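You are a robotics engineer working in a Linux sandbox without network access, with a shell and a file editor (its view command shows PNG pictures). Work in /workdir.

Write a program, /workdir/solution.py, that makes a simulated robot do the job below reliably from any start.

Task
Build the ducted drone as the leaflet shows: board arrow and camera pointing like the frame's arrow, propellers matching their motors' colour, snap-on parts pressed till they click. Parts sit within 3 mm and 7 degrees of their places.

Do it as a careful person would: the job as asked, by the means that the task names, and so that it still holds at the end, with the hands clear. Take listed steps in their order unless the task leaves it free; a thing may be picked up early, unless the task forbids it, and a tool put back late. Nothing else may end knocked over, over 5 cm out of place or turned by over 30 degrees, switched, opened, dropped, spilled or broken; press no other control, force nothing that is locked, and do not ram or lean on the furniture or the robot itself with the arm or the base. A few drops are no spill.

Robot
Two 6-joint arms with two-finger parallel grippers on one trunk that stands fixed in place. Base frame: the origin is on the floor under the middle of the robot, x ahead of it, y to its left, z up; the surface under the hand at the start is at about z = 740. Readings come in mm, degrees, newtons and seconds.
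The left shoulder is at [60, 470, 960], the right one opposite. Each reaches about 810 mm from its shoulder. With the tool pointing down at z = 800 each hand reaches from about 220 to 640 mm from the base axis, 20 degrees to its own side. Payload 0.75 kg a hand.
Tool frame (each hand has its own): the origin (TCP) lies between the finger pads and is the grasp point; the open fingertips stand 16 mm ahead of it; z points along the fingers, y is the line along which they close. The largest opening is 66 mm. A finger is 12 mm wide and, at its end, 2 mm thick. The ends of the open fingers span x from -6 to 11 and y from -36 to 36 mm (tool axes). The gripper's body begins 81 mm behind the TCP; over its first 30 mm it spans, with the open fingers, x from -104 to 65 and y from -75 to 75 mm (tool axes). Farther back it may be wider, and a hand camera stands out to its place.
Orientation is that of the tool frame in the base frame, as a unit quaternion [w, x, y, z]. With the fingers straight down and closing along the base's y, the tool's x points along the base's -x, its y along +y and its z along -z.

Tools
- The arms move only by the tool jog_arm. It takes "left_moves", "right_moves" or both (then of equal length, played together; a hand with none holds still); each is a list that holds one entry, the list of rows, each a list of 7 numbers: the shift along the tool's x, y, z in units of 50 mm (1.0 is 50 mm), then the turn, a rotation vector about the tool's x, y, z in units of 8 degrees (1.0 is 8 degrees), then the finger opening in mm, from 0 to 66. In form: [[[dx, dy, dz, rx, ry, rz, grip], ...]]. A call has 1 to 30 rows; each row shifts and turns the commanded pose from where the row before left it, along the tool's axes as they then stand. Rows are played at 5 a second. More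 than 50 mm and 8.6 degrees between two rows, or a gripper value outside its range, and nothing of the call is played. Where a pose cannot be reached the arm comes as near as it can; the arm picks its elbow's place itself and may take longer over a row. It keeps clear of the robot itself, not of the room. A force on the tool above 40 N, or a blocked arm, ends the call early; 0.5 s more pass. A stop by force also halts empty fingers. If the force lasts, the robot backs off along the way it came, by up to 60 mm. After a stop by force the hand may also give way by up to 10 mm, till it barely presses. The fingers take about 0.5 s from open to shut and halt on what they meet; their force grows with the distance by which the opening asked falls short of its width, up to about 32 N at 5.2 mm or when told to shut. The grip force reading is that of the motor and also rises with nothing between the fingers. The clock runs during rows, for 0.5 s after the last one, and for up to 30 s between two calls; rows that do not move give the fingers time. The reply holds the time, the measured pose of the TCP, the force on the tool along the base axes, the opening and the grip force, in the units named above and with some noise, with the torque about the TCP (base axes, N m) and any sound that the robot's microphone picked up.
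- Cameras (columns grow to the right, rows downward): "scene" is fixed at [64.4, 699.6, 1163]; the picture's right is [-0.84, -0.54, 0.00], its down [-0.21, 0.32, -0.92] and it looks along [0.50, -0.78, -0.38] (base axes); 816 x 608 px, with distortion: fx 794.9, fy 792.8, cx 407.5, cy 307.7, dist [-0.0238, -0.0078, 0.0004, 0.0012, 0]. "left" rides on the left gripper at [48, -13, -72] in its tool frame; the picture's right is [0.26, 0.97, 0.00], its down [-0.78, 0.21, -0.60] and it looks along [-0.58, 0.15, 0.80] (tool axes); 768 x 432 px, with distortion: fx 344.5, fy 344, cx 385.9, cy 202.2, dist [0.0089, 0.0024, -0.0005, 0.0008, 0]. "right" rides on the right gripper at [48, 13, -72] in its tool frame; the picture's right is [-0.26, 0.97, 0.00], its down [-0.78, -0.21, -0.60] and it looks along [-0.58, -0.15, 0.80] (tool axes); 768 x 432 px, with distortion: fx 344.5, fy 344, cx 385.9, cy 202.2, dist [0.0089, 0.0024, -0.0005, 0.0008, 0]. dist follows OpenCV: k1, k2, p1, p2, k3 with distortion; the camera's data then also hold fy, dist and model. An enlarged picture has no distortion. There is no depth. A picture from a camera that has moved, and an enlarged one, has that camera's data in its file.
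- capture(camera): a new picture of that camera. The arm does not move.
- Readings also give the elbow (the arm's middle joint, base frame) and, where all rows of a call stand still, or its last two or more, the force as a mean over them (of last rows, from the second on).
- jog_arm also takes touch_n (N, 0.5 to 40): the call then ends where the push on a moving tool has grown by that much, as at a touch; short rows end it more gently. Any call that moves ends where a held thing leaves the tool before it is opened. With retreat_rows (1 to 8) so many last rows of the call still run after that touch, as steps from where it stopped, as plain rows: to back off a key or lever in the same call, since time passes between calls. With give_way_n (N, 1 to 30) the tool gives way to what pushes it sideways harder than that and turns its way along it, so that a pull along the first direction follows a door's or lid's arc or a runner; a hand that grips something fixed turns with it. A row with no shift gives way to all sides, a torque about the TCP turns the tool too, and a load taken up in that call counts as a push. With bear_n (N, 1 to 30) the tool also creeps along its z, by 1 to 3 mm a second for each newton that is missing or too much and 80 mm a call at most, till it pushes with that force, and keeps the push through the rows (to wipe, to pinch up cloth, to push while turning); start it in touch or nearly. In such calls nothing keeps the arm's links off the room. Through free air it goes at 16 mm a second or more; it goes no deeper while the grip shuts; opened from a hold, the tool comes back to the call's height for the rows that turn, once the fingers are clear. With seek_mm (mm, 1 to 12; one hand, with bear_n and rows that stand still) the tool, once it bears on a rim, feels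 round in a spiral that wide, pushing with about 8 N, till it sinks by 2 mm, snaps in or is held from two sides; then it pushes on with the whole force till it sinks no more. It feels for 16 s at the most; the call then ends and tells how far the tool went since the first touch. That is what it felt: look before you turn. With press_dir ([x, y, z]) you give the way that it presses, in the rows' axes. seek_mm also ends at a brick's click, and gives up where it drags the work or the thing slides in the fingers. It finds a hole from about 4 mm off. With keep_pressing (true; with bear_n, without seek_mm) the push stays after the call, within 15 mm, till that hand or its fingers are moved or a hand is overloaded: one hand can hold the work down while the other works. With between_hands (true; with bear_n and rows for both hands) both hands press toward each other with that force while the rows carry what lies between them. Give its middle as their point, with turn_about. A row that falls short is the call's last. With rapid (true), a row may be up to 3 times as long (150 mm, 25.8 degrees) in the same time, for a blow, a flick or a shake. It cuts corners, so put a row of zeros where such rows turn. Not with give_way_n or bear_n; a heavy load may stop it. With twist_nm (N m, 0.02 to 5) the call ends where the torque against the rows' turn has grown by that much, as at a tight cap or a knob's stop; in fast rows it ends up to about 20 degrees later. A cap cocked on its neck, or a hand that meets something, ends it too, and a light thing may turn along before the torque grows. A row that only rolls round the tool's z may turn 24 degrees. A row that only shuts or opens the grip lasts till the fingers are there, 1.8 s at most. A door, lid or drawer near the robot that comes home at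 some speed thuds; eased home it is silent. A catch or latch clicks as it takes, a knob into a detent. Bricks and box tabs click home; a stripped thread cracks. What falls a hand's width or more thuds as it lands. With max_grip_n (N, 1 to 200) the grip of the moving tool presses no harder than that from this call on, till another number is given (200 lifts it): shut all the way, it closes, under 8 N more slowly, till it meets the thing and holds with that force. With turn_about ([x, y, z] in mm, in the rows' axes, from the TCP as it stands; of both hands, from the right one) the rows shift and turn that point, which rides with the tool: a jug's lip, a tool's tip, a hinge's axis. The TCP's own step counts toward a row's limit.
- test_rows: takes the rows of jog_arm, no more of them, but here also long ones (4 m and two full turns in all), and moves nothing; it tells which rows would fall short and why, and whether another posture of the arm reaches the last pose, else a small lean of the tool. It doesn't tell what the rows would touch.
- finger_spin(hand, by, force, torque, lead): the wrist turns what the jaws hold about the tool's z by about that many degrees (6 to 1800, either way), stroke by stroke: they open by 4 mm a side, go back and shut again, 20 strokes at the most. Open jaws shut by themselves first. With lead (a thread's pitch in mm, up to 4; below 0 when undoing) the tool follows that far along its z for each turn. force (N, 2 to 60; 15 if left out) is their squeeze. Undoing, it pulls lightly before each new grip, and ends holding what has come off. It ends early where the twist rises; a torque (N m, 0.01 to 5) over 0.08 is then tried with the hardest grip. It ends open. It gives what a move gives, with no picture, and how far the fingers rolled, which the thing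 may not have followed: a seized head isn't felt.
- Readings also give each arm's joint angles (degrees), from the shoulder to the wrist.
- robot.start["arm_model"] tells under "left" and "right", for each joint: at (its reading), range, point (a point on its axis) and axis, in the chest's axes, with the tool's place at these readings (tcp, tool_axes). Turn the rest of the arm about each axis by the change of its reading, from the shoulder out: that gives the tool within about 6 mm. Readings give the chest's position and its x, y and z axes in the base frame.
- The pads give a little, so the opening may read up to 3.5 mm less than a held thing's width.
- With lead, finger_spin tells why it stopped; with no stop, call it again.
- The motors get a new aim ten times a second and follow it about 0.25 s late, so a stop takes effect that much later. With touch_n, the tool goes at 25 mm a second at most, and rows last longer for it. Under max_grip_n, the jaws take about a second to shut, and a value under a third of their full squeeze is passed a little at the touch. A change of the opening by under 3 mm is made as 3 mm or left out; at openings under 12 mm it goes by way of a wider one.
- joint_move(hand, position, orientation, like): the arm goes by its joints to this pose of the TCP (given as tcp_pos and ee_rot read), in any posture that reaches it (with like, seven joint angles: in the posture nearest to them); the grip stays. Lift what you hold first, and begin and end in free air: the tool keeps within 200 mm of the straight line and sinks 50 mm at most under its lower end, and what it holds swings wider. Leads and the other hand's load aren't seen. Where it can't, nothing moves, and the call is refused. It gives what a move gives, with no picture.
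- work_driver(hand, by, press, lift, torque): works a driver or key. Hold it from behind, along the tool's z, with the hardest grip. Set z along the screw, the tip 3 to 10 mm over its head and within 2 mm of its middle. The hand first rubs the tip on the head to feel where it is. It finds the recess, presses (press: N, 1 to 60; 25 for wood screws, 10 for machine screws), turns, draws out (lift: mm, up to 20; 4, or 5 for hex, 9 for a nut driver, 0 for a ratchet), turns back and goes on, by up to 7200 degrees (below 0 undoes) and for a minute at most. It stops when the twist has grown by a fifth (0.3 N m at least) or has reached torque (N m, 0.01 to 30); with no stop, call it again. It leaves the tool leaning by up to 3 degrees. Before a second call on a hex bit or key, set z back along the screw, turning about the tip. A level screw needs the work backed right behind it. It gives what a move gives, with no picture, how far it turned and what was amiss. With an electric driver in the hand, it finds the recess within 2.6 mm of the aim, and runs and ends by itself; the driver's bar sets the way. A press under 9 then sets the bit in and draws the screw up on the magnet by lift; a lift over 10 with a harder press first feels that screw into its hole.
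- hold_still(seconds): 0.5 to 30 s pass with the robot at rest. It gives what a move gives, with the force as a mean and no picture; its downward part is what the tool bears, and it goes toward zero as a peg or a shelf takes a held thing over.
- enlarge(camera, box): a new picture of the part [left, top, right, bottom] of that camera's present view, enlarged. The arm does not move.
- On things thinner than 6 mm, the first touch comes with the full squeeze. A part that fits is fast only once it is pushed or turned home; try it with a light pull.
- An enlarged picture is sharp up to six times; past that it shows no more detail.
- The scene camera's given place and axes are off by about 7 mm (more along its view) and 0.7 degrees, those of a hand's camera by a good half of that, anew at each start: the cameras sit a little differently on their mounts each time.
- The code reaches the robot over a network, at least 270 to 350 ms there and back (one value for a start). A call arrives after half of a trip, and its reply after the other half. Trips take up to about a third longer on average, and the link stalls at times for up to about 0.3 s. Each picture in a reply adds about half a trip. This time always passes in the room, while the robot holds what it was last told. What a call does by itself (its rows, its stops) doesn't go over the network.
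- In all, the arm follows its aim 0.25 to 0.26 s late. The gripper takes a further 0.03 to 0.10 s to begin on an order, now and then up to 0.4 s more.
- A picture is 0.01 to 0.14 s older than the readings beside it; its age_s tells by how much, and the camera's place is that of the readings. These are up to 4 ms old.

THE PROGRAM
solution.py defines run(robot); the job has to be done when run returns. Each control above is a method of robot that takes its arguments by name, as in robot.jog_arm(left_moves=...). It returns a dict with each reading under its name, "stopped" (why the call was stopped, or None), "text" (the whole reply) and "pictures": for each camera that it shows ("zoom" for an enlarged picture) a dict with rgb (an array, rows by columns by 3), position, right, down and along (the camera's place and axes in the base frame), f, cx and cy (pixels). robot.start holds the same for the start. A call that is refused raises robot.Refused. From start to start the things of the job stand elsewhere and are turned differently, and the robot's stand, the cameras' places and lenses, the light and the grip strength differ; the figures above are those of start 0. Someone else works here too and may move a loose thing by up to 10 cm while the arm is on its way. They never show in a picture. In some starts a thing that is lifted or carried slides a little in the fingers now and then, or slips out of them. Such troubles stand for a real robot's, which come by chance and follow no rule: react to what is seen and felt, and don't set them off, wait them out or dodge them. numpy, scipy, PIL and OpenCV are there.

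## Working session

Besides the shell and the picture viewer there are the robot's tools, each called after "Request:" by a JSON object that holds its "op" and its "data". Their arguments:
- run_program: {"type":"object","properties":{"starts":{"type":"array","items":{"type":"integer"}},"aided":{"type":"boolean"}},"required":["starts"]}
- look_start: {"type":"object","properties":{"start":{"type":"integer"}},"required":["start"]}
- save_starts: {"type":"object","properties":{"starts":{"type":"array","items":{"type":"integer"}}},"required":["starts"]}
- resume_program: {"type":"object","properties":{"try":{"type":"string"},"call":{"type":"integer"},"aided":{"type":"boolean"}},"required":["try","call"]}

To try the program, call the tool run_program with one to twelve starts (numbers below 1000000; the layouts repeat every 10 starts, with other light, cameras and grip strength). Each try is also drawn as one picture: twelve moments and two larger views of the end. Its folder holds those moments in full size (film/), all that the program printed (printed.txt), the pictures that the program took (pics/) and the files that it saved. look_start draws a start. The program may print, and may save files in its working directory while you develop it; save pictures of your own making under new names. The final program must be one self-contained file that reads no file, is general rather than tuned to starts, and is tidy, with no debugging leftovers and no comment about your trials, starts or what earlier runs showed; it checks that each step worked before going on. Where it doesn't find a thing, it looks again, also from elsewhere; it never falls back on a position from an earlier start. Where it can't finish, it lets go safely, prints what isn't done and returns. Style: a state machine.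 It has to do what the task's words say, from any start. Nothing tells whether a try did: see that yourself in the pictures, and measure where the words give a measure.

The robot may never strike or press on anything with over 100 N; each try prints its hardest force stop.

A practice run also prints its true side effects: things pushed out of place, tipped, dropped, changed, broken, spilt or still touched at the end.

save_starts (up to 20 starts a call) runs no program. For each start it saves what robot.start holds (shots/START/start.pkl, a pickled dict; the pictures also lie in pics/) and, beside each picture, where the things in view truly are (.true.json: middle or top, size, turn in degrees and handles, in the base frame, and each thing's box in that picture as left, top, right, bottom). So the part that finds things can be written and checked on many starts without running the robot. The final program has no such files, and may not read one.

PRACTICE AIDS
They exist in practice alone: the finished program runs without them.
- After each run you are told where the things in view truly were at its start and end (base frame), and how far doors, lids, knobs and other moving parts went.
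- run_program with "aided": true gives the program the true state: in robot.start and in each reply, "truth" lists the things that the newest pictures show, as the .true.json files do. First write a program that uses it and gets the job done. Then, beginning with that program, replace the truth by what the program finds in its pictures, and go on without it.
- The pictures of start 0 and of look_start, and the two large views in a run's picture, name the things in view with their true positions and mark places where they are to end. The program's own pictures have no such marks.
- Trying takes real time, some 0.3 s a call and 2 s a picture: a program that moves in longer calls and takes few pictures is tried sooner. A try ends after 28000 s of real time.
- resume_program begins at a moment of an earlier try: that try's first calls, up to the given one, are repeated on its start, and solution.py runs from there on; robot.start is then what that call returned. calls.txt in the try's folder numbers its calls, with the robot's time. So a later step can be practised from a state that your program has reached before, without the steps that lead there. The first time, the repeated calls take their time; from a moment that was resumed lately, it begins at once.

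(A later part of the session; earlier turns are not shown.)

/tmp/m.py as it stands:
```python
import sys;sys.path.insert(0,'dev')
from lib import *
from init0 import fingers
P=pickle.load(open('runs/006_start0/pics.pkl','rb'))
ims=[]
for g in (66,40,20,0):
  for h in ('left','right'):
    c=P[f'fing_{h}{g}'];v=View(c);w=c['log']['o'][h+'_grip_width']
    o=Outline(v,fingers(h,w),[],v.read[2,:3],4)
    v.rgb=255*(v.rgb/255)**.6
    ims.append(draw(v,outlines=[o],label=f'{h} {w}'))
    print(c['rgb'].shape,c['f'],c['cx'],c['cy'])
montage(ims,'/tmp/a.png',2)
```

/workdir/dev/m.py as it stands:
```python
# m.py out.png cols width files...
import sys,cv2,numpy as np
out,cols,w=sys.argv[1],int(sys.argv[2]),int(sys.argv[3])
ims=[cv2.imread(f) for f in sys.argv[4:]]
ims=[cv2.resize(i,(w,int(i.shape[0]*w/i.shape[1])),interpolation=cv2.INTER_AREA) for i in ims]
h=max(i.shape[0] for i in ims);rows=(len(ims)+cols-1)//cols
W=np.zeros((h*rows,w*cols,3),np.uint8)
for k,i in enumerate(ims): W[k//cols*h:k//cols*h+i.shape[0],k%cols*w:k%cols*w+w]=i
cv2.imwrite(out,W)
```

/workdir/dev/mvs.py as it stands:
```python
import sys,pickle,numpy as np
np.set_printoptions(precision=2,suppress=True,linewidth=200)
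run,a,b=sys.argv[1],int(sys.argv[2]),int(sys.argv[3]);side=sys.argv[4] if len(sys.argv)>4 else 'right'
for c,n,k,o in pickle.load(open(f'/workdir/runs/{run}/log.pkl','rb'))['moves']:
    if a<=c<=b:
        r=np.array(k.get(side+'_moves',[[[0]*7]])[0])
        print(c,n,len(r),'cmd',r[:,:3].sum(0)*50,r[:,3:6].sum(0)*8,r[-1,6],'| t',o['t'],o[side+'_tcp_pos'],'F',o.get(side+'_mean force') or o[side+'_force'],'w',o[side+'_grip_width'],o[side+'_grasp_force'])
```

```bash
cd /workdir; python3 dev/m.py /tmp/b.png 2 768 runs/025_start22/v098.jpg runs/025_start33/v102.jpg runs/025_start22/v126.jpg runs/025_start22/v127.jpg; python3 dev/mvs.py 025_start22 727 732 right | cut -c1-170; python3 dev/mvs.py 025_start22 539 549 left | cut -c1-170; n=$(grep -n "^Setback: the duct" runs/025_start22/log.txt | cut -d: -f1); sed -n "$((n+4)),$((n+16))p" runs/025_start22/log.txt | cut -c1-150
```

```text
727 jog_arm 2 cmd [0.4  0.36 1.97] [0. 0. 0.] 24.9 | t 1093.0 [315.8, 13.0, 764.8] F [1.2, 1.6, 4.0] w 24.8 0.0
728 jog_arm 2 cmd [0.39 0.4  1.97] [0. 0. 0.] 24.9 | t 1094.2 [316.0, 13.1, 762.6] F [2.5, 2.7, 4.1] w 24.8 0.1
729 jog_arm 2 cmd [0.48 0.56 1.47] [0. 0. 0.] 24.9 | t 1095.5 [315.1, 11.6, 760.1] F [1.6, 3.3, 3.4] w 24.8 0.1
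730 jog_arm 4 cmd [0. 0. 0.] [0. 0. 0.] 0.0 | t 1097.3 [315.0, 11.1, 758.6] F [-0.94, -1.94, 3.03] w 0.0 26.5
731 jog_arm 4 cmd [0. 0. 0.] [0. 0. 0.] 10.0 | t 1099.1 [314.4, 11.1, 757.5] F [2.02, 4.14, 2.25] w 10.1 0.0
732 jog_arm 6 cmd [ -5.92  -4.68 -55.27] [ 0.74 -1.52  0.21] 10.0 | t 1101.1 [314.3, 9.0, 796.6] F [4.1, 6.1, -6.7] w 10.1 0.0
539 jog_arm 2 cmd [0.36 0.13 2.06] [0. 0. 0.] 20.0 | t 757.8 [621.5, 124.8, 766.8] F [-21.2, 12.3, 3.6] w 20.4 0.0
540 jog_arm 4 cmd [0. 0. 0.] [0. 0. 0.] 0.0 | t 759.6 [621.6, 124.9, 766.8] F [-11.98, 6.54, 3.23] w 2.1 32.7
541 jog_arm 6 cmd [  2.11  24.57 -49.05] [-1.57  0.74  0.32] 0.0 | t 761.7 [622.8, 124.3, 801.0] F [17.1, -9.0, -7.2] w 2.1 33.2
542 jog_arm 20 cmd [-290.77    7.98   -4.25] [ 19.57 -11.63  57.81] 0.0 | t 766.5 [336.8, 40.9, 800.6] F [-5.6, 8.46, 1.87] w 2.1 32.9
543 jog_arm 9 cmd [-0.32  0.05  0.9 ] [ 0.09 -0.18 -0.31] 0.0 | t 769.1 [339.0, 40.1, 800.7] F [0.74, -0.24, 4.18] w 2.1 32.9
548 jog_arm 4 cmd [0. 0. 0.] [0. 0. 0.] 12.1 | t 773.7 [338.2, 40.6, 798.4] F [-1.17, 2.03, 2.6] w 12.0 0.0
549 jog_arm 6 cmd [  4.48   1.76 -53.35] [-0.95  1.1  -0.18] 12.1 | t 775.7 [337.7, 41.7, 835.5] F [0.8, -2.4, -7.3] w 12.0 0.0
SURVEY c549 t=723.2 cpu=43 
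  HUNT [102 c554 suspect duct 0.42/2 0.36/3 0.36/0 0.30/3 0.30/10] at [321.  -0. 747.] lean 2 cpu 49
  HUNT [103 c555 suspect duct 0.13/131 0.11/132 0.11/132 0.10/132 0.10/132] at [163. -20. 788.] lean 131 cpu 49
  HUNT [104 c556 suspect duct 0.09/155 0.09/155 0.08/154 0.08/156 0.00/7] at [422. 204. 772.] lean 155 cpu 49
  HUNT [105 c557 suspect duct 0.09/156 0.08/154 0.08/153 0.07/153 0.00/5] at [461. 199. 775.] lean 156 cpu 49
CONFIRM c557 t=788.4 cpu=92 
  [106 c559 r duct table ok 0.49] n=1698 span=0.0 step [0.01 0.01 0.12] [-0.08  0.06 -0.07] sd [0.08 0.1  0.21] m=0
  HUNT [107 c559 confirm duct 0.49/0 0.45/1] at [320.  -2. 753.] lean 0 cpu 1
  areas ['0.01/0', '0.00/1']
  HUNT -> at [320.  -2. 753.] lean 0
SURVEY c559 t=843.5 cpu=92 
CHOOSE c559 t=843.5 cpu=92 
APPROACH c559 t=843.5 cpu=92 right duct at [320.19  -1.54] roll 22 lean 0 cost 0.0 q [61. 52. 65.  0. 62. 22.] -> seat
```

View /tmp/b.png

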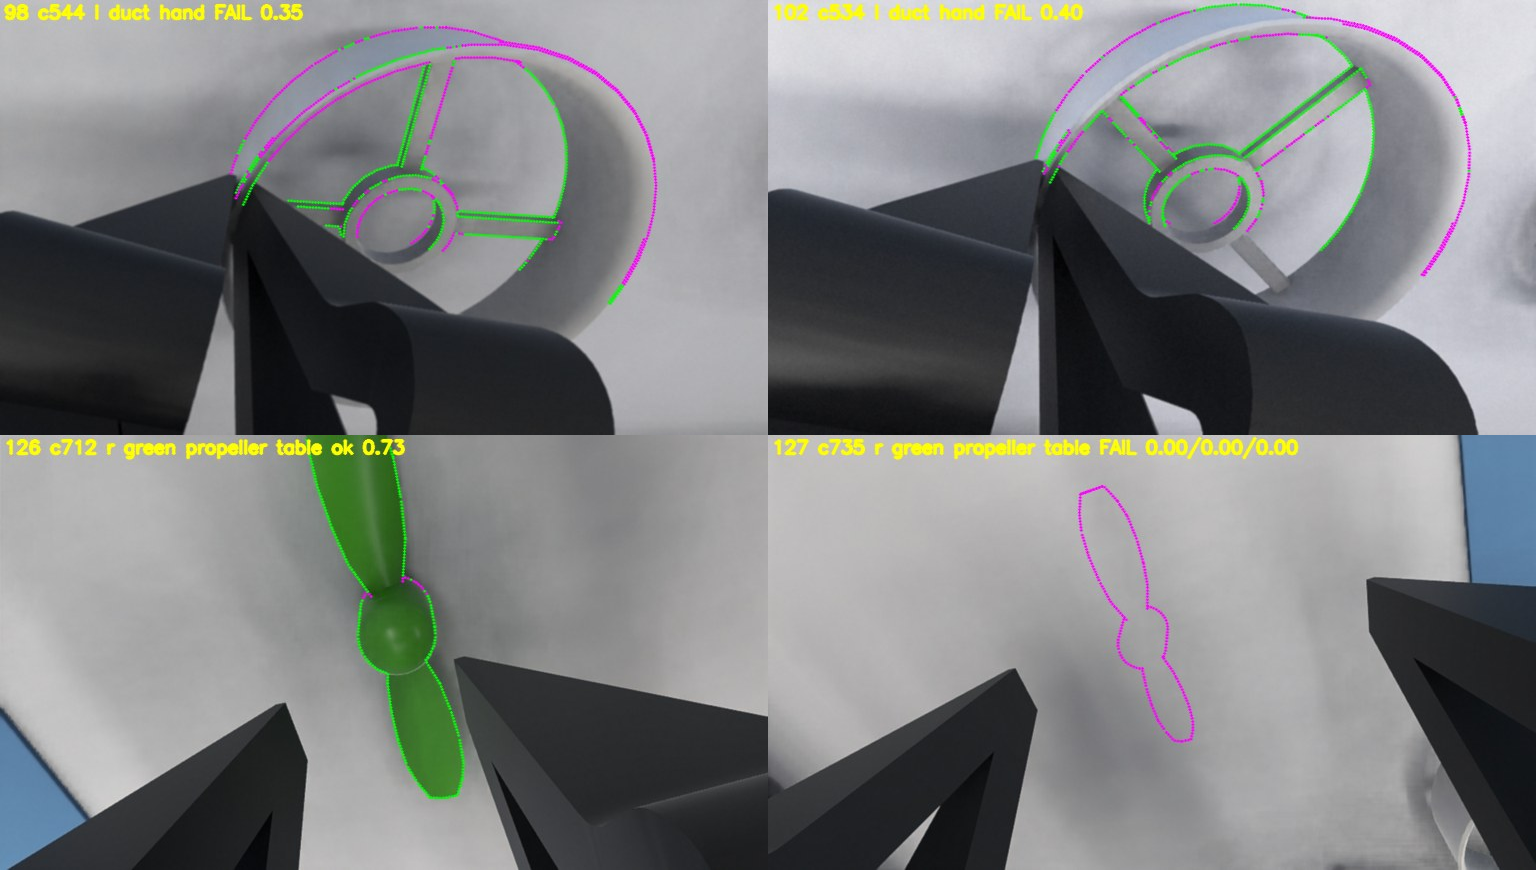

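```bash
cd /workdir && wc -l src/*.py && cat src/k_job.py
```

```text
    97 src/a_geometry.py
    81 src/b_shape.py
   150 src/c_models.py
   267 src/d_vision.py
    54 src/e_belief.py
   155 src/f_arm.py
   242 src/g_parts.py
   107 src/h_hand.py
   342 src/i_bench.py
   166 src/j_plan.py
   583 src/k_job.py
  2244 total
# ---------------------------------------------------------------- moving with care

def hand_cloud(bench, hand):
    """The gripper and what it carries, in the tool's axes."""
    load = [carry(inverse(hand.pose()), cloud[::4]) for cloud in clouds(bench.load(hand))]
    return np.concatenate([GRIPPER_CLOUD, spread_apart(FINGER_CLOUDS, hand.opening),
                           spread_apart(KNUCKLE_CLOUDS, hand.opening), *load])


def ground(bench, hand):
    """The relief of what a hand does not carry."""
    return Relief(clouds(part for part in bench.parts if part not in bench.load(hand)), 12)


def travel(bench, hand, goal, clearance=10.0, rest=3):
    """Go up, over everything that lies in between and down to a pose."""
    load, relief, body = bench.load(hand), ground(bench, hand), hand_cloud(bench, hand)
    start, end = hand.pose(), goal
    route = [start] + hand.route(start, end, 15)
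    needed = np.array([T[2, 3] + clearance - relief.clearance(carry(T, body), 0) for T in route])
    height = max(needed.max(), min(start[2, 3], end[2, 3]))
    corners = [shifted(T, UP * max(0, height - T[2, 3])) for T in (start, end)]
    commands = [hand.command_for(hand.reading_for(T), 1) for T in corners]
    if corners[0][2, 3] > start[2, 3] + 2:
        checked(hand.climb(UP * (corners[0][2, 3] - start[2, 3]), 10 if load else 20))
    if not hand.command_known:
        hand.anchor(commands[0])
    poses = hand.route(hand.command, commands[1], 22 if load else 35)
    poses += poses[-1:] + hand.route(commands[1], hand.command_for(hand.reading_for(end), -1), 15)
    checked(hand.play(poses, rest))


def viewpoint(bench, hand, point, distance, rolls, flat=0.0):
    """A free pose from which a hand sees a point between its fingertips, or None. flat turns the view toward level."""
    eye, relief, body = hand.mount[:3, 3], ground(bench, hand), hand_cloud(bench, hand)
    outward = turn(UP * hand.bearing(point)) @ -SIDEWAYS
    for extra, lean, roll in itertools.product((0, 40), (0, 12, 24, -12, 36, -24, -36), rolls):
        sight = eye + (distance + extra) * unit(FINGERTIPS - eye)
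        T = hand.posed(point, roll, outward * lean * DEG) @ pose(rotation=turn(-SIDEWAYS * flat)) @ pose(-sight)
        cloud = carry(T, body)
        if (tool_lean(T) < 40 * DEG and hand.reaches(T, 2) and cloud[:, 0].min() > ROBOT_FRONT + 10
                and relief.clearance(cloud, CLUTTER) > 15):
            return T
    return None


# ---------------------------------------------------------------- choosing what to do next

HANDOVER = np.array([320.0, 0.0])  # both hands reach this point with upright fingers
SITE = np.array([410.0, -175.0])  # the right hand reaches all of a drone that stands about here


class Errand:
    """One part to be taken by a hand and put on a seat, or on the table at a pose."""

    def __init__(self, hand, part, grip, seat=None, spot=None):
        self.hand, self.part, self.grip, self.seat, self.spot = hand, part, grip, seat, spot
        self.tries, self.clung = 0, False


class Planner:
    """Knows the leaflet and the building site, and gives the next errand."""

    def __init__(self, bench):
        self.bench, self.left, self.right = bench, bench.left, bench.right
        self.frame = next(part for part in bench.lost if part.kind is FRAME)
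        self.seats, self.site = leaflet(), None

    def open_seats(self):
        return [seat for seat in self.seats if seat.part is None]

    def loose(self):
        fitted = [seat.part for seat in self.seats]
        return [part for part in self.bench.parts if part not in fitted and part is not self.frame]

    def on_frame(self, part):
        return inverse(self.frame.pose()) @ part.pose()

    def in_the_way(self, site):
        """The loose parts that have tumbled, or that stand on the ground of the finished drone."""
        discs = carry(site, [(0, 0, 0)] + [(x, y, 0) for (x, y), _ in MOTORS])
        return [part for part in self.loose() if not part.standing
                or norm((discs - part.middle())[:, :2]).min() < DUCT.radius + part.kind.size + 12]

    def choose_site(self):
        def cost(site):
            return 60 * len(self.in_the_way(site)) + norm(site[:2, 3] - SITE)

        spots = SITE + np.mgrid[-40:81:10, -80:41:10].reshape(2, -1).T
        spots = spots[(self.right.distance(spots) < 478) & (norm(spots - HANDOVER) > 190)]
        return min((FRAME.standing(*spot, self.right.bearing(spot) + np.pi) for spot in spots), key=cost)

    def frame_placed(self):
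        """Whether the frame stands where the right hand can do all that is left."""
        T = self.frame.pose()
        tools = [T @ seat.pose_held(seat.grips[0].held) @ seat.grips[0].tool for seat in self.open_seats()]
        return (self.frame.standing and self.frame.oriented
                and norm(T[:2, 3] - HANDOVER) > 170 and norm(T[:2, 3] - SITE) < 130
                and abs(wrap(yaw_of(T) - self.right.bearing(T[:3, 3]) - np.pi)) < 35 * DEG
                and all(self.right.reaches(shifted(tool, z * UP), 0.6) for tool in tools for z in (0, 60))
                and all(carry(tool, GRIPPER_CLOUD)[:, 0].min() > ROBOT_FRONT + 10 for tool in tools))

    def next_errand(self):
        placed = self.frame_placed()
        if placed:
            self.site = self.frame.pose()
        elif self.site is None or self.bench.held_by(self.frame) or norm(self.site[:2, 3] - self.frame.place()[:2]) < 5:
            self.site = self.choose_site()
        blocking, errand = self.in_the_way(self.site), None
        step = [seat for seat in self.open_seats() if seat.step == self.open_seats()[0].step]
        if placed and len(blocking) < 2:
            errand = self.fitting(blocking or self.loose(), step)
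        if not placed and not blocking:
            errand = self.delivery(self.frame)
        parts = blocking or ([part for part in self.loose() if part.kind is step[0].kind] if placed else [self.frame])
        return errand or self.relay(parts) or self.clearing(parts)

    def fitting(self, parts, seats):
        """An errand that brings one of some parts to the first seat of a step, or to one that it lies on already."""
        for part in sorted(parts, key=lambda part: norm(part.place()[:2] - HANDOVER)):
            own = [seat for seat in seats if seat.kind is part.kind]
            near = [seat for seat in own if seat.miss(self.on_frame(part))[0] < 8]
            errand = self.delivery(part, (near or own)[0]) if own else None
            if errand:
                return errand
        return None

    def last_grip(self, room, place, seat):
        """A grip with which the right hand can take a part from a place to its seat, or the frame to the site."""
        if seat:
            return next(room.grips(self.right, place, seat.grips), None)
        return next((grip for grip in itertools.islice(room.grips(self.right, place), 12)
                     if room.allows(self.right, self.site @ grip.tool, grip)), None)

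    def delivery(self, part, seat=None):
        grip = self.last_grip(Room(self.bench, part), part.pose(), seat)
        return grip and Errand(self.right, part, grip, seat, None if seat else self.site)

    def relay(self, parts, keep_out=()):
        """An errand that brings one of these parts to a free spot, if possible one from which it can be delivered."""
        options = sorted(itertools.product((self.left, self.right), parts),
                         key=lambda option: option[0].distance(option[1].place()))
        for hand, part in options:
            room = Room(self.bench, part)
            for grip in itertools.islice(room.grips(hand, part.pose()), 4):
                spot = self.spot_for(hand, room, grip, grip.held, keep_out)
                if spot is not None:
                    return Errand(hand, part, grip, spot=spot)
        return None

    def clearing(self, parts):
        """An errand that takes a neighbour away from one of these parts."""
        def gaps(other):
            return [norm((other.place() - part.place())[:2]) - other.kind.radius - part.kind.radius
                    for part in parts if part is not other] or [np.inf]

        keep_out = [(part.place(), part.kind.radius + 35) for part in parts]
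        for other in sorted(self.loose(), key=lambda other: min(gaps(other))):
            errand = self.relay([other], keep_out) if min(gaps(other)) < 45 else None
            if errand:
                return errand
        return None

    def spot_for(self, hand, room, grip, held, keep_out=()):
        """Where to put a part that sits so in a hand: as nearly standing as the hand can lean for it."""
        part, kind = room.part, room.part.kind
        seat = next((seat for seat in self.seats if seat.kind is kind), None)
        if seat:
            keep_out = [*keep_out, (self.site[:3, 3], DRONE_RADIUS - 10)] + [(HANDOVER, 45)] * (hand is self.right)
        others = [other for other in self.bench.parts if other is not part and other.holder is not part]
        spots = free_spots(others, kind.size + 18, keep_out)
        if part.standing:
            spots = spots[(self.right.distance(spots) < 555) & (self.right.distance(spots) > 300)]
            aim, leans = HANDOVER if hand is self.left else part.place()[:2], [STEEPEST]
        else:
            spots = spots[(hand.distance(spots) < 520) & (hand.distance(spots) > 330)]
            aim, leans = part.place()[:2], np.array([52, 45, 38, 30, 15]) * DEG
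        spots = spots[np.argsort(norm(spots - aim))]
        spots = spots[:40] if part.standing else spots[:240:6]
        fingers = inverse(held)[:3, 2]
        for lean, spot in itertools.product(leans, spots):
            tilt = turn(unit(np.cross(fingers, -UP)) * max(tool_lean(inverse(held)) - lean, 0))
            now = yaw_of(part.pose() @ pose(rotation=tilt.T)) + hand.bearing(spot) - hand.bearing(part.place())
            sideways = hand.bearing(spot) + np.pi / 2 - np.arctan2(fingers[1], fingers[0])
            yaws = now + np.array([0, 30, -30, 60, -60, 90, -90]) * DEG
            if not part.standing and norm(fingers[:2]) > 0.3:
                yaws = sideways + np.array([0, 180, 30, 150, -30, -150]) * DEG
            for yaw in yaws:
                place = kind.resting(*spot, turn(UP * yaw) @ tilt)
                if (room.allows(hand, place @ inverse(held), grip, 1.5)
                        and (not part.standing or self.last_grip(room, place, seat))):
                    return place
        return None

    def any_spot(self, hand, part):
        """Where to lay a part down under upright fingers: near by, and as free of the others as can be."""
        others = [other for other in self.bench.parts if other not in self.bench.load(hand)]
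        spots = free_spots([], 0)
        spots = spots[(hand.distance(spots) < 520) & (hand.distance(spots) > 330)]
        room = np.min([norm(spots - other.place()[:2]) - other.kind.radius for other in others], 0)
        spot = spots[np.argmax(np.minimum(room, part.kind.size + 18) - norm(spots - part.place()[:2]) / 100)]
        return part.kind.resting(*spot, (hand.posed(np.r_[spot, TABLE]) @ part.local())[:3, :3])


# ---------------------------------------------------------------- the job

class Job:
    """The state machine. Each state is a method that does one thing, checks it and returns the next state."""

    PATIENCE = 130  # errands and setbacks, after which the job is given up

    def __init__(self, robot):
        self.bench, self.refused = Bench(robot), robot.Refused
        self.plan, self.left, self.right = Planner(self.bench), self.bench.left, self.bench.right
        self.frame, self.errand, self.active = self.plan.frame, None, None
        self.lookouts, self.suspicion, self.calibrated = [], None, False
        self.effort, self.fruitless, self.inspections = 0, 0, 0

    def run(self, state=None):
        state = state or self.calibrate
        while state:
            try:
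                state = state()
            except (Trouble, self.refused, ValueError, cv2.error) as trouble:
                print("Setback:", trouble)
                self.effort += 1
                spare = self.PATIENCE + 10 - self.effort
                state = self.recover if spare > 0 else self.abandon if spare > -3 else None
        missing = [seat.kind.name for seat in self.plan.open_seats()]
        print("Not done: " + ", ".join(missing) if missing else "The drone is built.")

    def park(self, hand):
        travel(self.bench, hand, hand.posed(np.array([330, hand.shoulder[1] * 0.85, TABLE + 170])), rest=0)

    def use(self, hand):
        """Only one hand at a time is over the work."""
        if self.active not in (None, hand):
            self.park(self.active)
        self.active = hand
        return hand

    def look_from(self, hand, point, distance, rolls, flat=0.0):
        """Bring a hand to where it sees a point. False if there is no such place."""
        if not self.bench.held_by(hand):
            hand.opening = OPEN
        T = viewpoint(self.bench, hand, point, distance, rolls, flat)
        if T is not None:
            travel(self.bench, self.use(hand), T)
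        return T is not None

    # -- finding the parts

    def calibrate(self):
        for hand in (self.left, self.right):
            for height, roll in ((200, 0), (230, 25), (170, -25), (170, 60), (200, -60)):
                hand.anchor(hand.posed(np.array([330, hand.shoulder[1] * 0.85, TABLE + height]), roll * DEG))
                if hand.calibrate():
                    break
            else:
                print(f"The {hand.side} camera does not show the fingers.")
                return None
        self.calibrated = True
        return self.search

    def search(self):
        """List the places to look at: first where the missing parts were last, then all the bench, twice."""
        places = [part.last_place for part in self.bench.lost if part.last_place is not None]
        grid = [(470, y) for y in (-400, -260, -120, 60, 200)] + [(630, y) for y in (200, 60, -260, -400)]
        grid += [(350, y) for y in (-400, -260, -120, 60, 200)]
        self.lookouts = [(place, 230, roll) for roll in (0, 70, -70) for place in places]
        self.lookouts += [(np.array([x, y, TABLE]), 270, roll) for roll in (0, 45) for x, y in grid]
        return self.survey

    def survey(self):
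        if not self.bench.lost:
            self.fruitless = 0
            return self.choose
        if not self.lookouts:
            self.fruitless += 1
            print("Not found:", ", ".join(part.kind.name for part in self.bench.lost))
            return self.search if self.fruitless < 2 else self.give_up
        point, distance, roll = self.lookouts.pop(0)
        for part in self.bench.lost:
            part.fallen |= roll != 0
        rolls = (roll + 30 * self.fruitless + np.array([0, 25, -25])) * DEG
        hand = self.left if point[1] > 10 else self.right
        if self.look_from(hand, point, distance, rolls):
            self.suspicion = self.bench.discover(hand)
        return self.confirm if self.suspicion else self.survey

    def confirm(self):
        """Look from a second side at what may be a fallen part."""
        hand, (part, suspects), self.suspicion = self.active, self.suspicion, None
        roll = hand.attitude(hand.pose())[0]
        rolls = roll - np.sign(roll + 1e-9) * np.array([80, 55, -55, 30]) * DEG
        self.look_from(hand, carry(suspects[0][1], part.kind.middle), 200, rolls)
        self.bench.confirm(hand, part, suspects)
        return self.survey

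    def miss(self, part, fallen=False):
        """A part is not where it should be."""
        self.bench.lose(part, fallen or not part.standing)
        return self.search

    def orient(self):
        """Look along a part to tell its front from its back."""
        hand, part = self.errand.hand, self.errand.part
        for swing, flat in ((0, 20), (30, 20), (-30, 20), (0, 0), (90, 10), (180, 10)):
            roll = wrap(hand.bearing(part.place()) - yaw_of(part.pose()), np.pi) + swing * DEG
            if not self.look_from(hand, part.middle(), 160 + 0.5 * part.kind.radius, [wrap(roll)], flat * DEG):
                continue
            if not self.bench.observe(hand, part, wide=True):
                return self.miss(part)
            self.bench.orient(hand, part)
            if part.oriented:
                return self.choose
        return self.miss(part, fallen=True)

    def choose(self):
        if self.bench.held_by(self.left) + self.bench.held_by(self.right):
            return self.put_away
        for seat, part in itertools.product(self.plan.open_seats(), self.plan.loose()):
            if seat.clicked and part.kind is seat.kind and seat.holds(self.plan.on_frame(part)):
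                seat.take(part, self.frame)
        if not self.plan.open_seats():
            return self.inspect
        self.effort += 1
        if self.effort >= self.PATIENCE:
            return self.give_up
        self.errand = self.plan.next_errand()
        if self.errand is None:
            self.bench.squeeze += 1
            return self.choose if self.bench.squeeze <= 4 else self.give_up
        part = self.errand.part
        return self.orient if not part.oriented and (part.standing or self.errand.seat) else self.approach

    # -- taking a part

    def way_to_grip(self):
        return grasping(self.errand.hand, self.errand.part.pose(), self.errand.grip)

    def approach(self):
        hand, part, grip = self.use(self.errand.hand), self.errand.part, self.errand.grip
        hand.opening = OPEN if part.standing else min(grip.opening + 20, OPEN)
        travel(self.bench, hand, self.way_to_grip().tool(APPROACH))
        self.way_to_grip().line_up(APPROACH)
        if not self.bench.observe(hand, part, wide=True):
            part.failed_grips.append(grip)
            return self.miss(part)
        return self.grasp if Room(self.bench, part).allows(hand, part.pose() @ grip.tool, grip, 0) else self.choose

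    def grasp(self):
        hand, part, grip, seat = self.errand.hand, self.errand.part, self.errand.grip, self.errand.seat
        hand.opening = grip.opening
        hand.sounds.clear()
        part.failed_grips.append(grip)
        self.way_to_grip().line_up(34)
        self.way_to_grip().glide(26)
        if not self.bench.observe(hand, part):
            raise Trouble(f"the {part.kind.name} was lost from sight")
        for _ in range(3):
            if self.way_to_grip().glide(12)[1] < 2.5:
                break
            self.way_to_grip().line_up(28)
        far, aside = self.way_to_grip().glide(0)
        if far > 2.5 or aside > 2.5:
            raise Trouble(f"the fingers did not get down round the {part.kind.name}")
        checked(hand.grip(0))
        if not grip.width - 4.5 < hand.width < grip.width + 2:
            raise Trouble(f"the {part.kind.name} was missed")
        part.failed_grips.clear()
        seated = seat and seat.holds(self.plan.on_frame(part))
        part.attach(hand, grip.held, spread((1.2, 0.3, 1.2), (2, 3, 3)))
        if seat and not seated:
            seat.clicked = False
        return self.press if seated else self.carry

    # -- carrying it

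    def feels_load(self):
        return self.errand.hand.width > self.errand.grip.width - 4.5

    def look_at_load(self):
        hand, part = self.errand.hand, self.errand.part
        part.doubt(0.4, 1)
        if not self.feels_load() or not self.bench.observe(hand, part):
            raise Trouble(f"the {part.kind.name} is not seen in the hand")

    def look_at_frame(self, doubt=0.3, without=None):
        self.frame.doubt(doubt, 0.7 * doubt)
        if not self.bench.observe(self.right, self.frame, without):
            self.bench.lose(self.frame)
            raise Trouble("the frame is not where it was")

    def way_down(self):
        """The way of the part in the hand to its seat or its spot."""
        hand, part, seat = self.errand.hand, self.errand.part, self.errand.seat
        if not seat:
            fingers = carry(self.errand.spot @ inverse(part.local()), spread_apart(FINGER_CLOUDS, hand.width))
            spot = shifted(self.errand.spot, UP * max(TABLE + 2 - fingers[:, 2].min(), 0))
            return Way(hand, spot, part.local(), entry=1)
        return Way(hand, self.frame.pose() @ seat.pose_held(part.local()), part.local(), entry=seat.engage)

    def fits_down(self):
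        """Whether the hand can follow the part down, as that now sits in it."""
        return Room(self.bench, self.errand.part).allows(self.errand.hand, self.way_down().tool(3), self.errand.grip, 0)

    def carry(self):
        way = self.way_down()
        self.errand.tries += 1
        if self.errand.tries > 8 or not self.fits_down():
            return self.put_away
        travel(self.bench, way.hand, way.tool(way.entry + 30))
        way.line_up(way.entry + 30)
        self.look_at_load()
        if not self.fits_down():
            return self.put_away
        return self.align if self.errand.seat else self.set_down

    def put_away(self):
        """Take the part in the hand to any free spot, to be gripped afresh."""
        hand, part, grip = self.use(self.errand.hand), self.errand.part, self.errand.grip
        spot = self.plan.spot_for(hand, Room(self.bench, part), grip, part.local())
        self.errand = Errand(hand, part, grip, spot=self.plan.any_spot(hand, part) if spot is None else spot)
        travel(self.bench, hand, self.way_down().tool(30))
        return self.set_down

    # -- putting it down

    def let_go(self, holder):
        hand, part = self.errand.hand, self.errand.part
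        place = part.pose()
        for opening in [self.errand.grip.opening, 0] * 3 * self.errand.clung + [self.errand.grip.opening]:
            hand.grip(opening)
        self.bench.squeeze = 0
        if holder is not None:
            part.attach(holder, inverse(holder.pose()) @ place, spread(1.5, 2))
        elif lean_of(place) < 8 * DEG:
            part.stand(place)
        else:
            part.attach(None, place, spread(10, 10))
        checked(hand.climb(-APPROACH * hand.pose()[:3, 2]))
        hand.grip(OPEN)

    def set_down(self):
        hand, part, held = self.errand.hand, self.errand.part, self.errand.part.local()
        self.way_down().line_up(14)
        self.way_down().glide(-1)
        self.let_go(None)
        if part.standing and self.bench.observe(hand, part, wide=True):
            return self.search
        hand.grip(0)
        if hand.width > 4 and self.errand.tries < 8:
            part.attach(hand, held, spread(2, 5))
            self.errand.clung = True
            return self.carry
        hand.grip(OPEN)
        return self.miss(part, fallen=True)

    def align(self):
        seat = self.errand.seat
        self.look_at_frame()
        self.way_down().line_up(seat.engage + 24)
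        self.way_down().glide(seat.engage + 13)
        self.look_at_load()
        self.look_at_frame()
        far, aside = self.way_down().glide(seat.engage + 2)
        if far > seat.engage + 4 or aside > 0.9 + 0.1 * self.errand.tries:
            return self.carry
        far, _ = self.way_down().glide(-3, guided=seat.engage - 2)
        return self.press if far < seat.engage - 2 or self.right.clicked() else self.carry

    def fast(self):
        """Whether the errand's part has clicked home."""
        hand, seat = self.errand.hand, self.errand.seat
        if seat and hand.sounds:
            seat.clicked = hand.clicked()
        return bool(seat and seat.clicked)

    def press(self):
        hand, seat, part = self.right, self.errand.seat, self.errand.part
        for _ in range(0 if seat.kind is BOARD else 7):
            if hand.clicked() or norm(hand.reply["right_force"]) > 34 or hand.bear(4, part.local()):
                break
        seat.presses += 1
        hand.play(hand.route(hand.command, hand.command_for(hand.read, 0), 8), 2)
        if not self.fast():
            self.look_at_load()
            if self.way_down().standing()[0] > 2.5:
                return self.carry
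        self.let_go(self.frame)
        return self.check

    def check(self):
        seat, part = self.errand.seat, self.errand.part
        if self.fast():
            part.attach(self.frame, seat.pose_for(part.local()), spread(0.7, 1.2))
        self.look_at_frame(2, without=part)
        if not self.bench.observe(self.right, part):
            return self.miss(part)
        if seat.holds(part.local()) and (seat.clicked or seat.kind is BOARD or seat.presses > 2):
            seat.take(part, self.frame)
        else:
            part.attach(None, part.pose(), spread(2, 2))
            part.oriented = not part.kind.lookalikes
        return self.choose

    # -- setbacks and the end

    def recover(self):
        """Keep what is still in the hand; else free the fingers and draw back."""
        if not self.calibrated or self.active is None:
            return self.search if self.calibrated else self.calibrate
        hand = self.active
        for part in self.bench.held_by(hand):
            if self.fast() and self.way_down().standing()[0] < 8:
                self.let_go(self.frame)
                return self.check
            if self.errand.seat and (self.fast() or self.frame in self.bench.lost) and self.frame_hangs():
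                return self.carry
            if self.feels_load() and "left the tool" not in (hand.reply["stopped"] or ""):
                seen = self.bench.observe(hand, part)
                if seen or hand.width > 4:
                    checked(hand.climb(np.clip(TABLE + 150 - hand.pose()[2, 3], 1, 25) * UP))
                    return self.search if self.bench.lost else self.carry if seen else self.put_away
            self.bench.lose(part, fallen=True)
        if hand.opening < hand.width + 5:
            hand.grip(hand.width + 10)
        checked(hand.climb(-APPROACH * hand.pose()[:3, 2]))
        return self.search

    def frame_hangs(self):
        """Whether the frame has come up with the part in the hand. If so, the errand is now to put the frame back."""
        hand, part, seat, last = self.errand.hand, self.errand.part, self.errand.seat, self.frame.pose()
        self.frame.attach(hand, part.local() @ inverse(seat.pose_held(part.local())), spread(1.5, 3))
        if not self.bench.observe(hand, self.frame):
            self.frame.stand(last, 3, 2)
            return False
        if self.frame in self.bench.lost:
            self.bench.find(self.frame)
        seat.take(part, self.frame)
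        seat.clicked = self.frame.oriented = True
        self.errand = Errand(hand, self.frame, self.errand.grip, spot=self.plan.site)
        return True

    def inspect(self):
        """See, from one side or another, that every part still sits on its seat. The board is hidden."""
        unseen = [seat for seat in self.plan.seats if seat.kind is not BOARD]
        self.inspections += 1
        for roll in (0, 80, -80, 140):
            if not unseen or not self.look_from(self.right, self.frame.place() + 25 * UP, 230, [roll * DEG]):
                continue
            self.look_at_frame(2)
            for seat in list(unseen):
                seat.part.doubt(1.5, 3)
                if self.bench.observe(self.right, seat.part) and seat.holds(seat.part.local()):
                    unseen.remove(seat)
                seat.take(seat.part, self.frame)
        for seat in unseen if self.inspections < 3 else ():
            self.bench.lose(seat.part, fallen=True)
            seat.part = None
        return self.search if self.bench.lost else self.finish

    def give_up(self):
        return self.put_away if self.active and self.bench.held_by(self.active) else self.finish

    def abandon(self):
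        """With no orderly way left: lower what the hand holds where it is, and let go."""
        hand = self.active
        if hand and self.bench.held_by(hand):
            room = ground(self.bench, hand).clearance(carry(hand.pose(), hand_cloud(self.bench, hand)), 0)
            hand.play(hand.route(hand.command, shifted(hand.command, -max(room - 3, 0) * UP), 8), 2, touch_n=10)
            self.let_go(None)
        return self.finish

    def finish(self):
        if self.active:
            self.park(self.active)
        return None


def run(robot):
    Job(robot).run()
```

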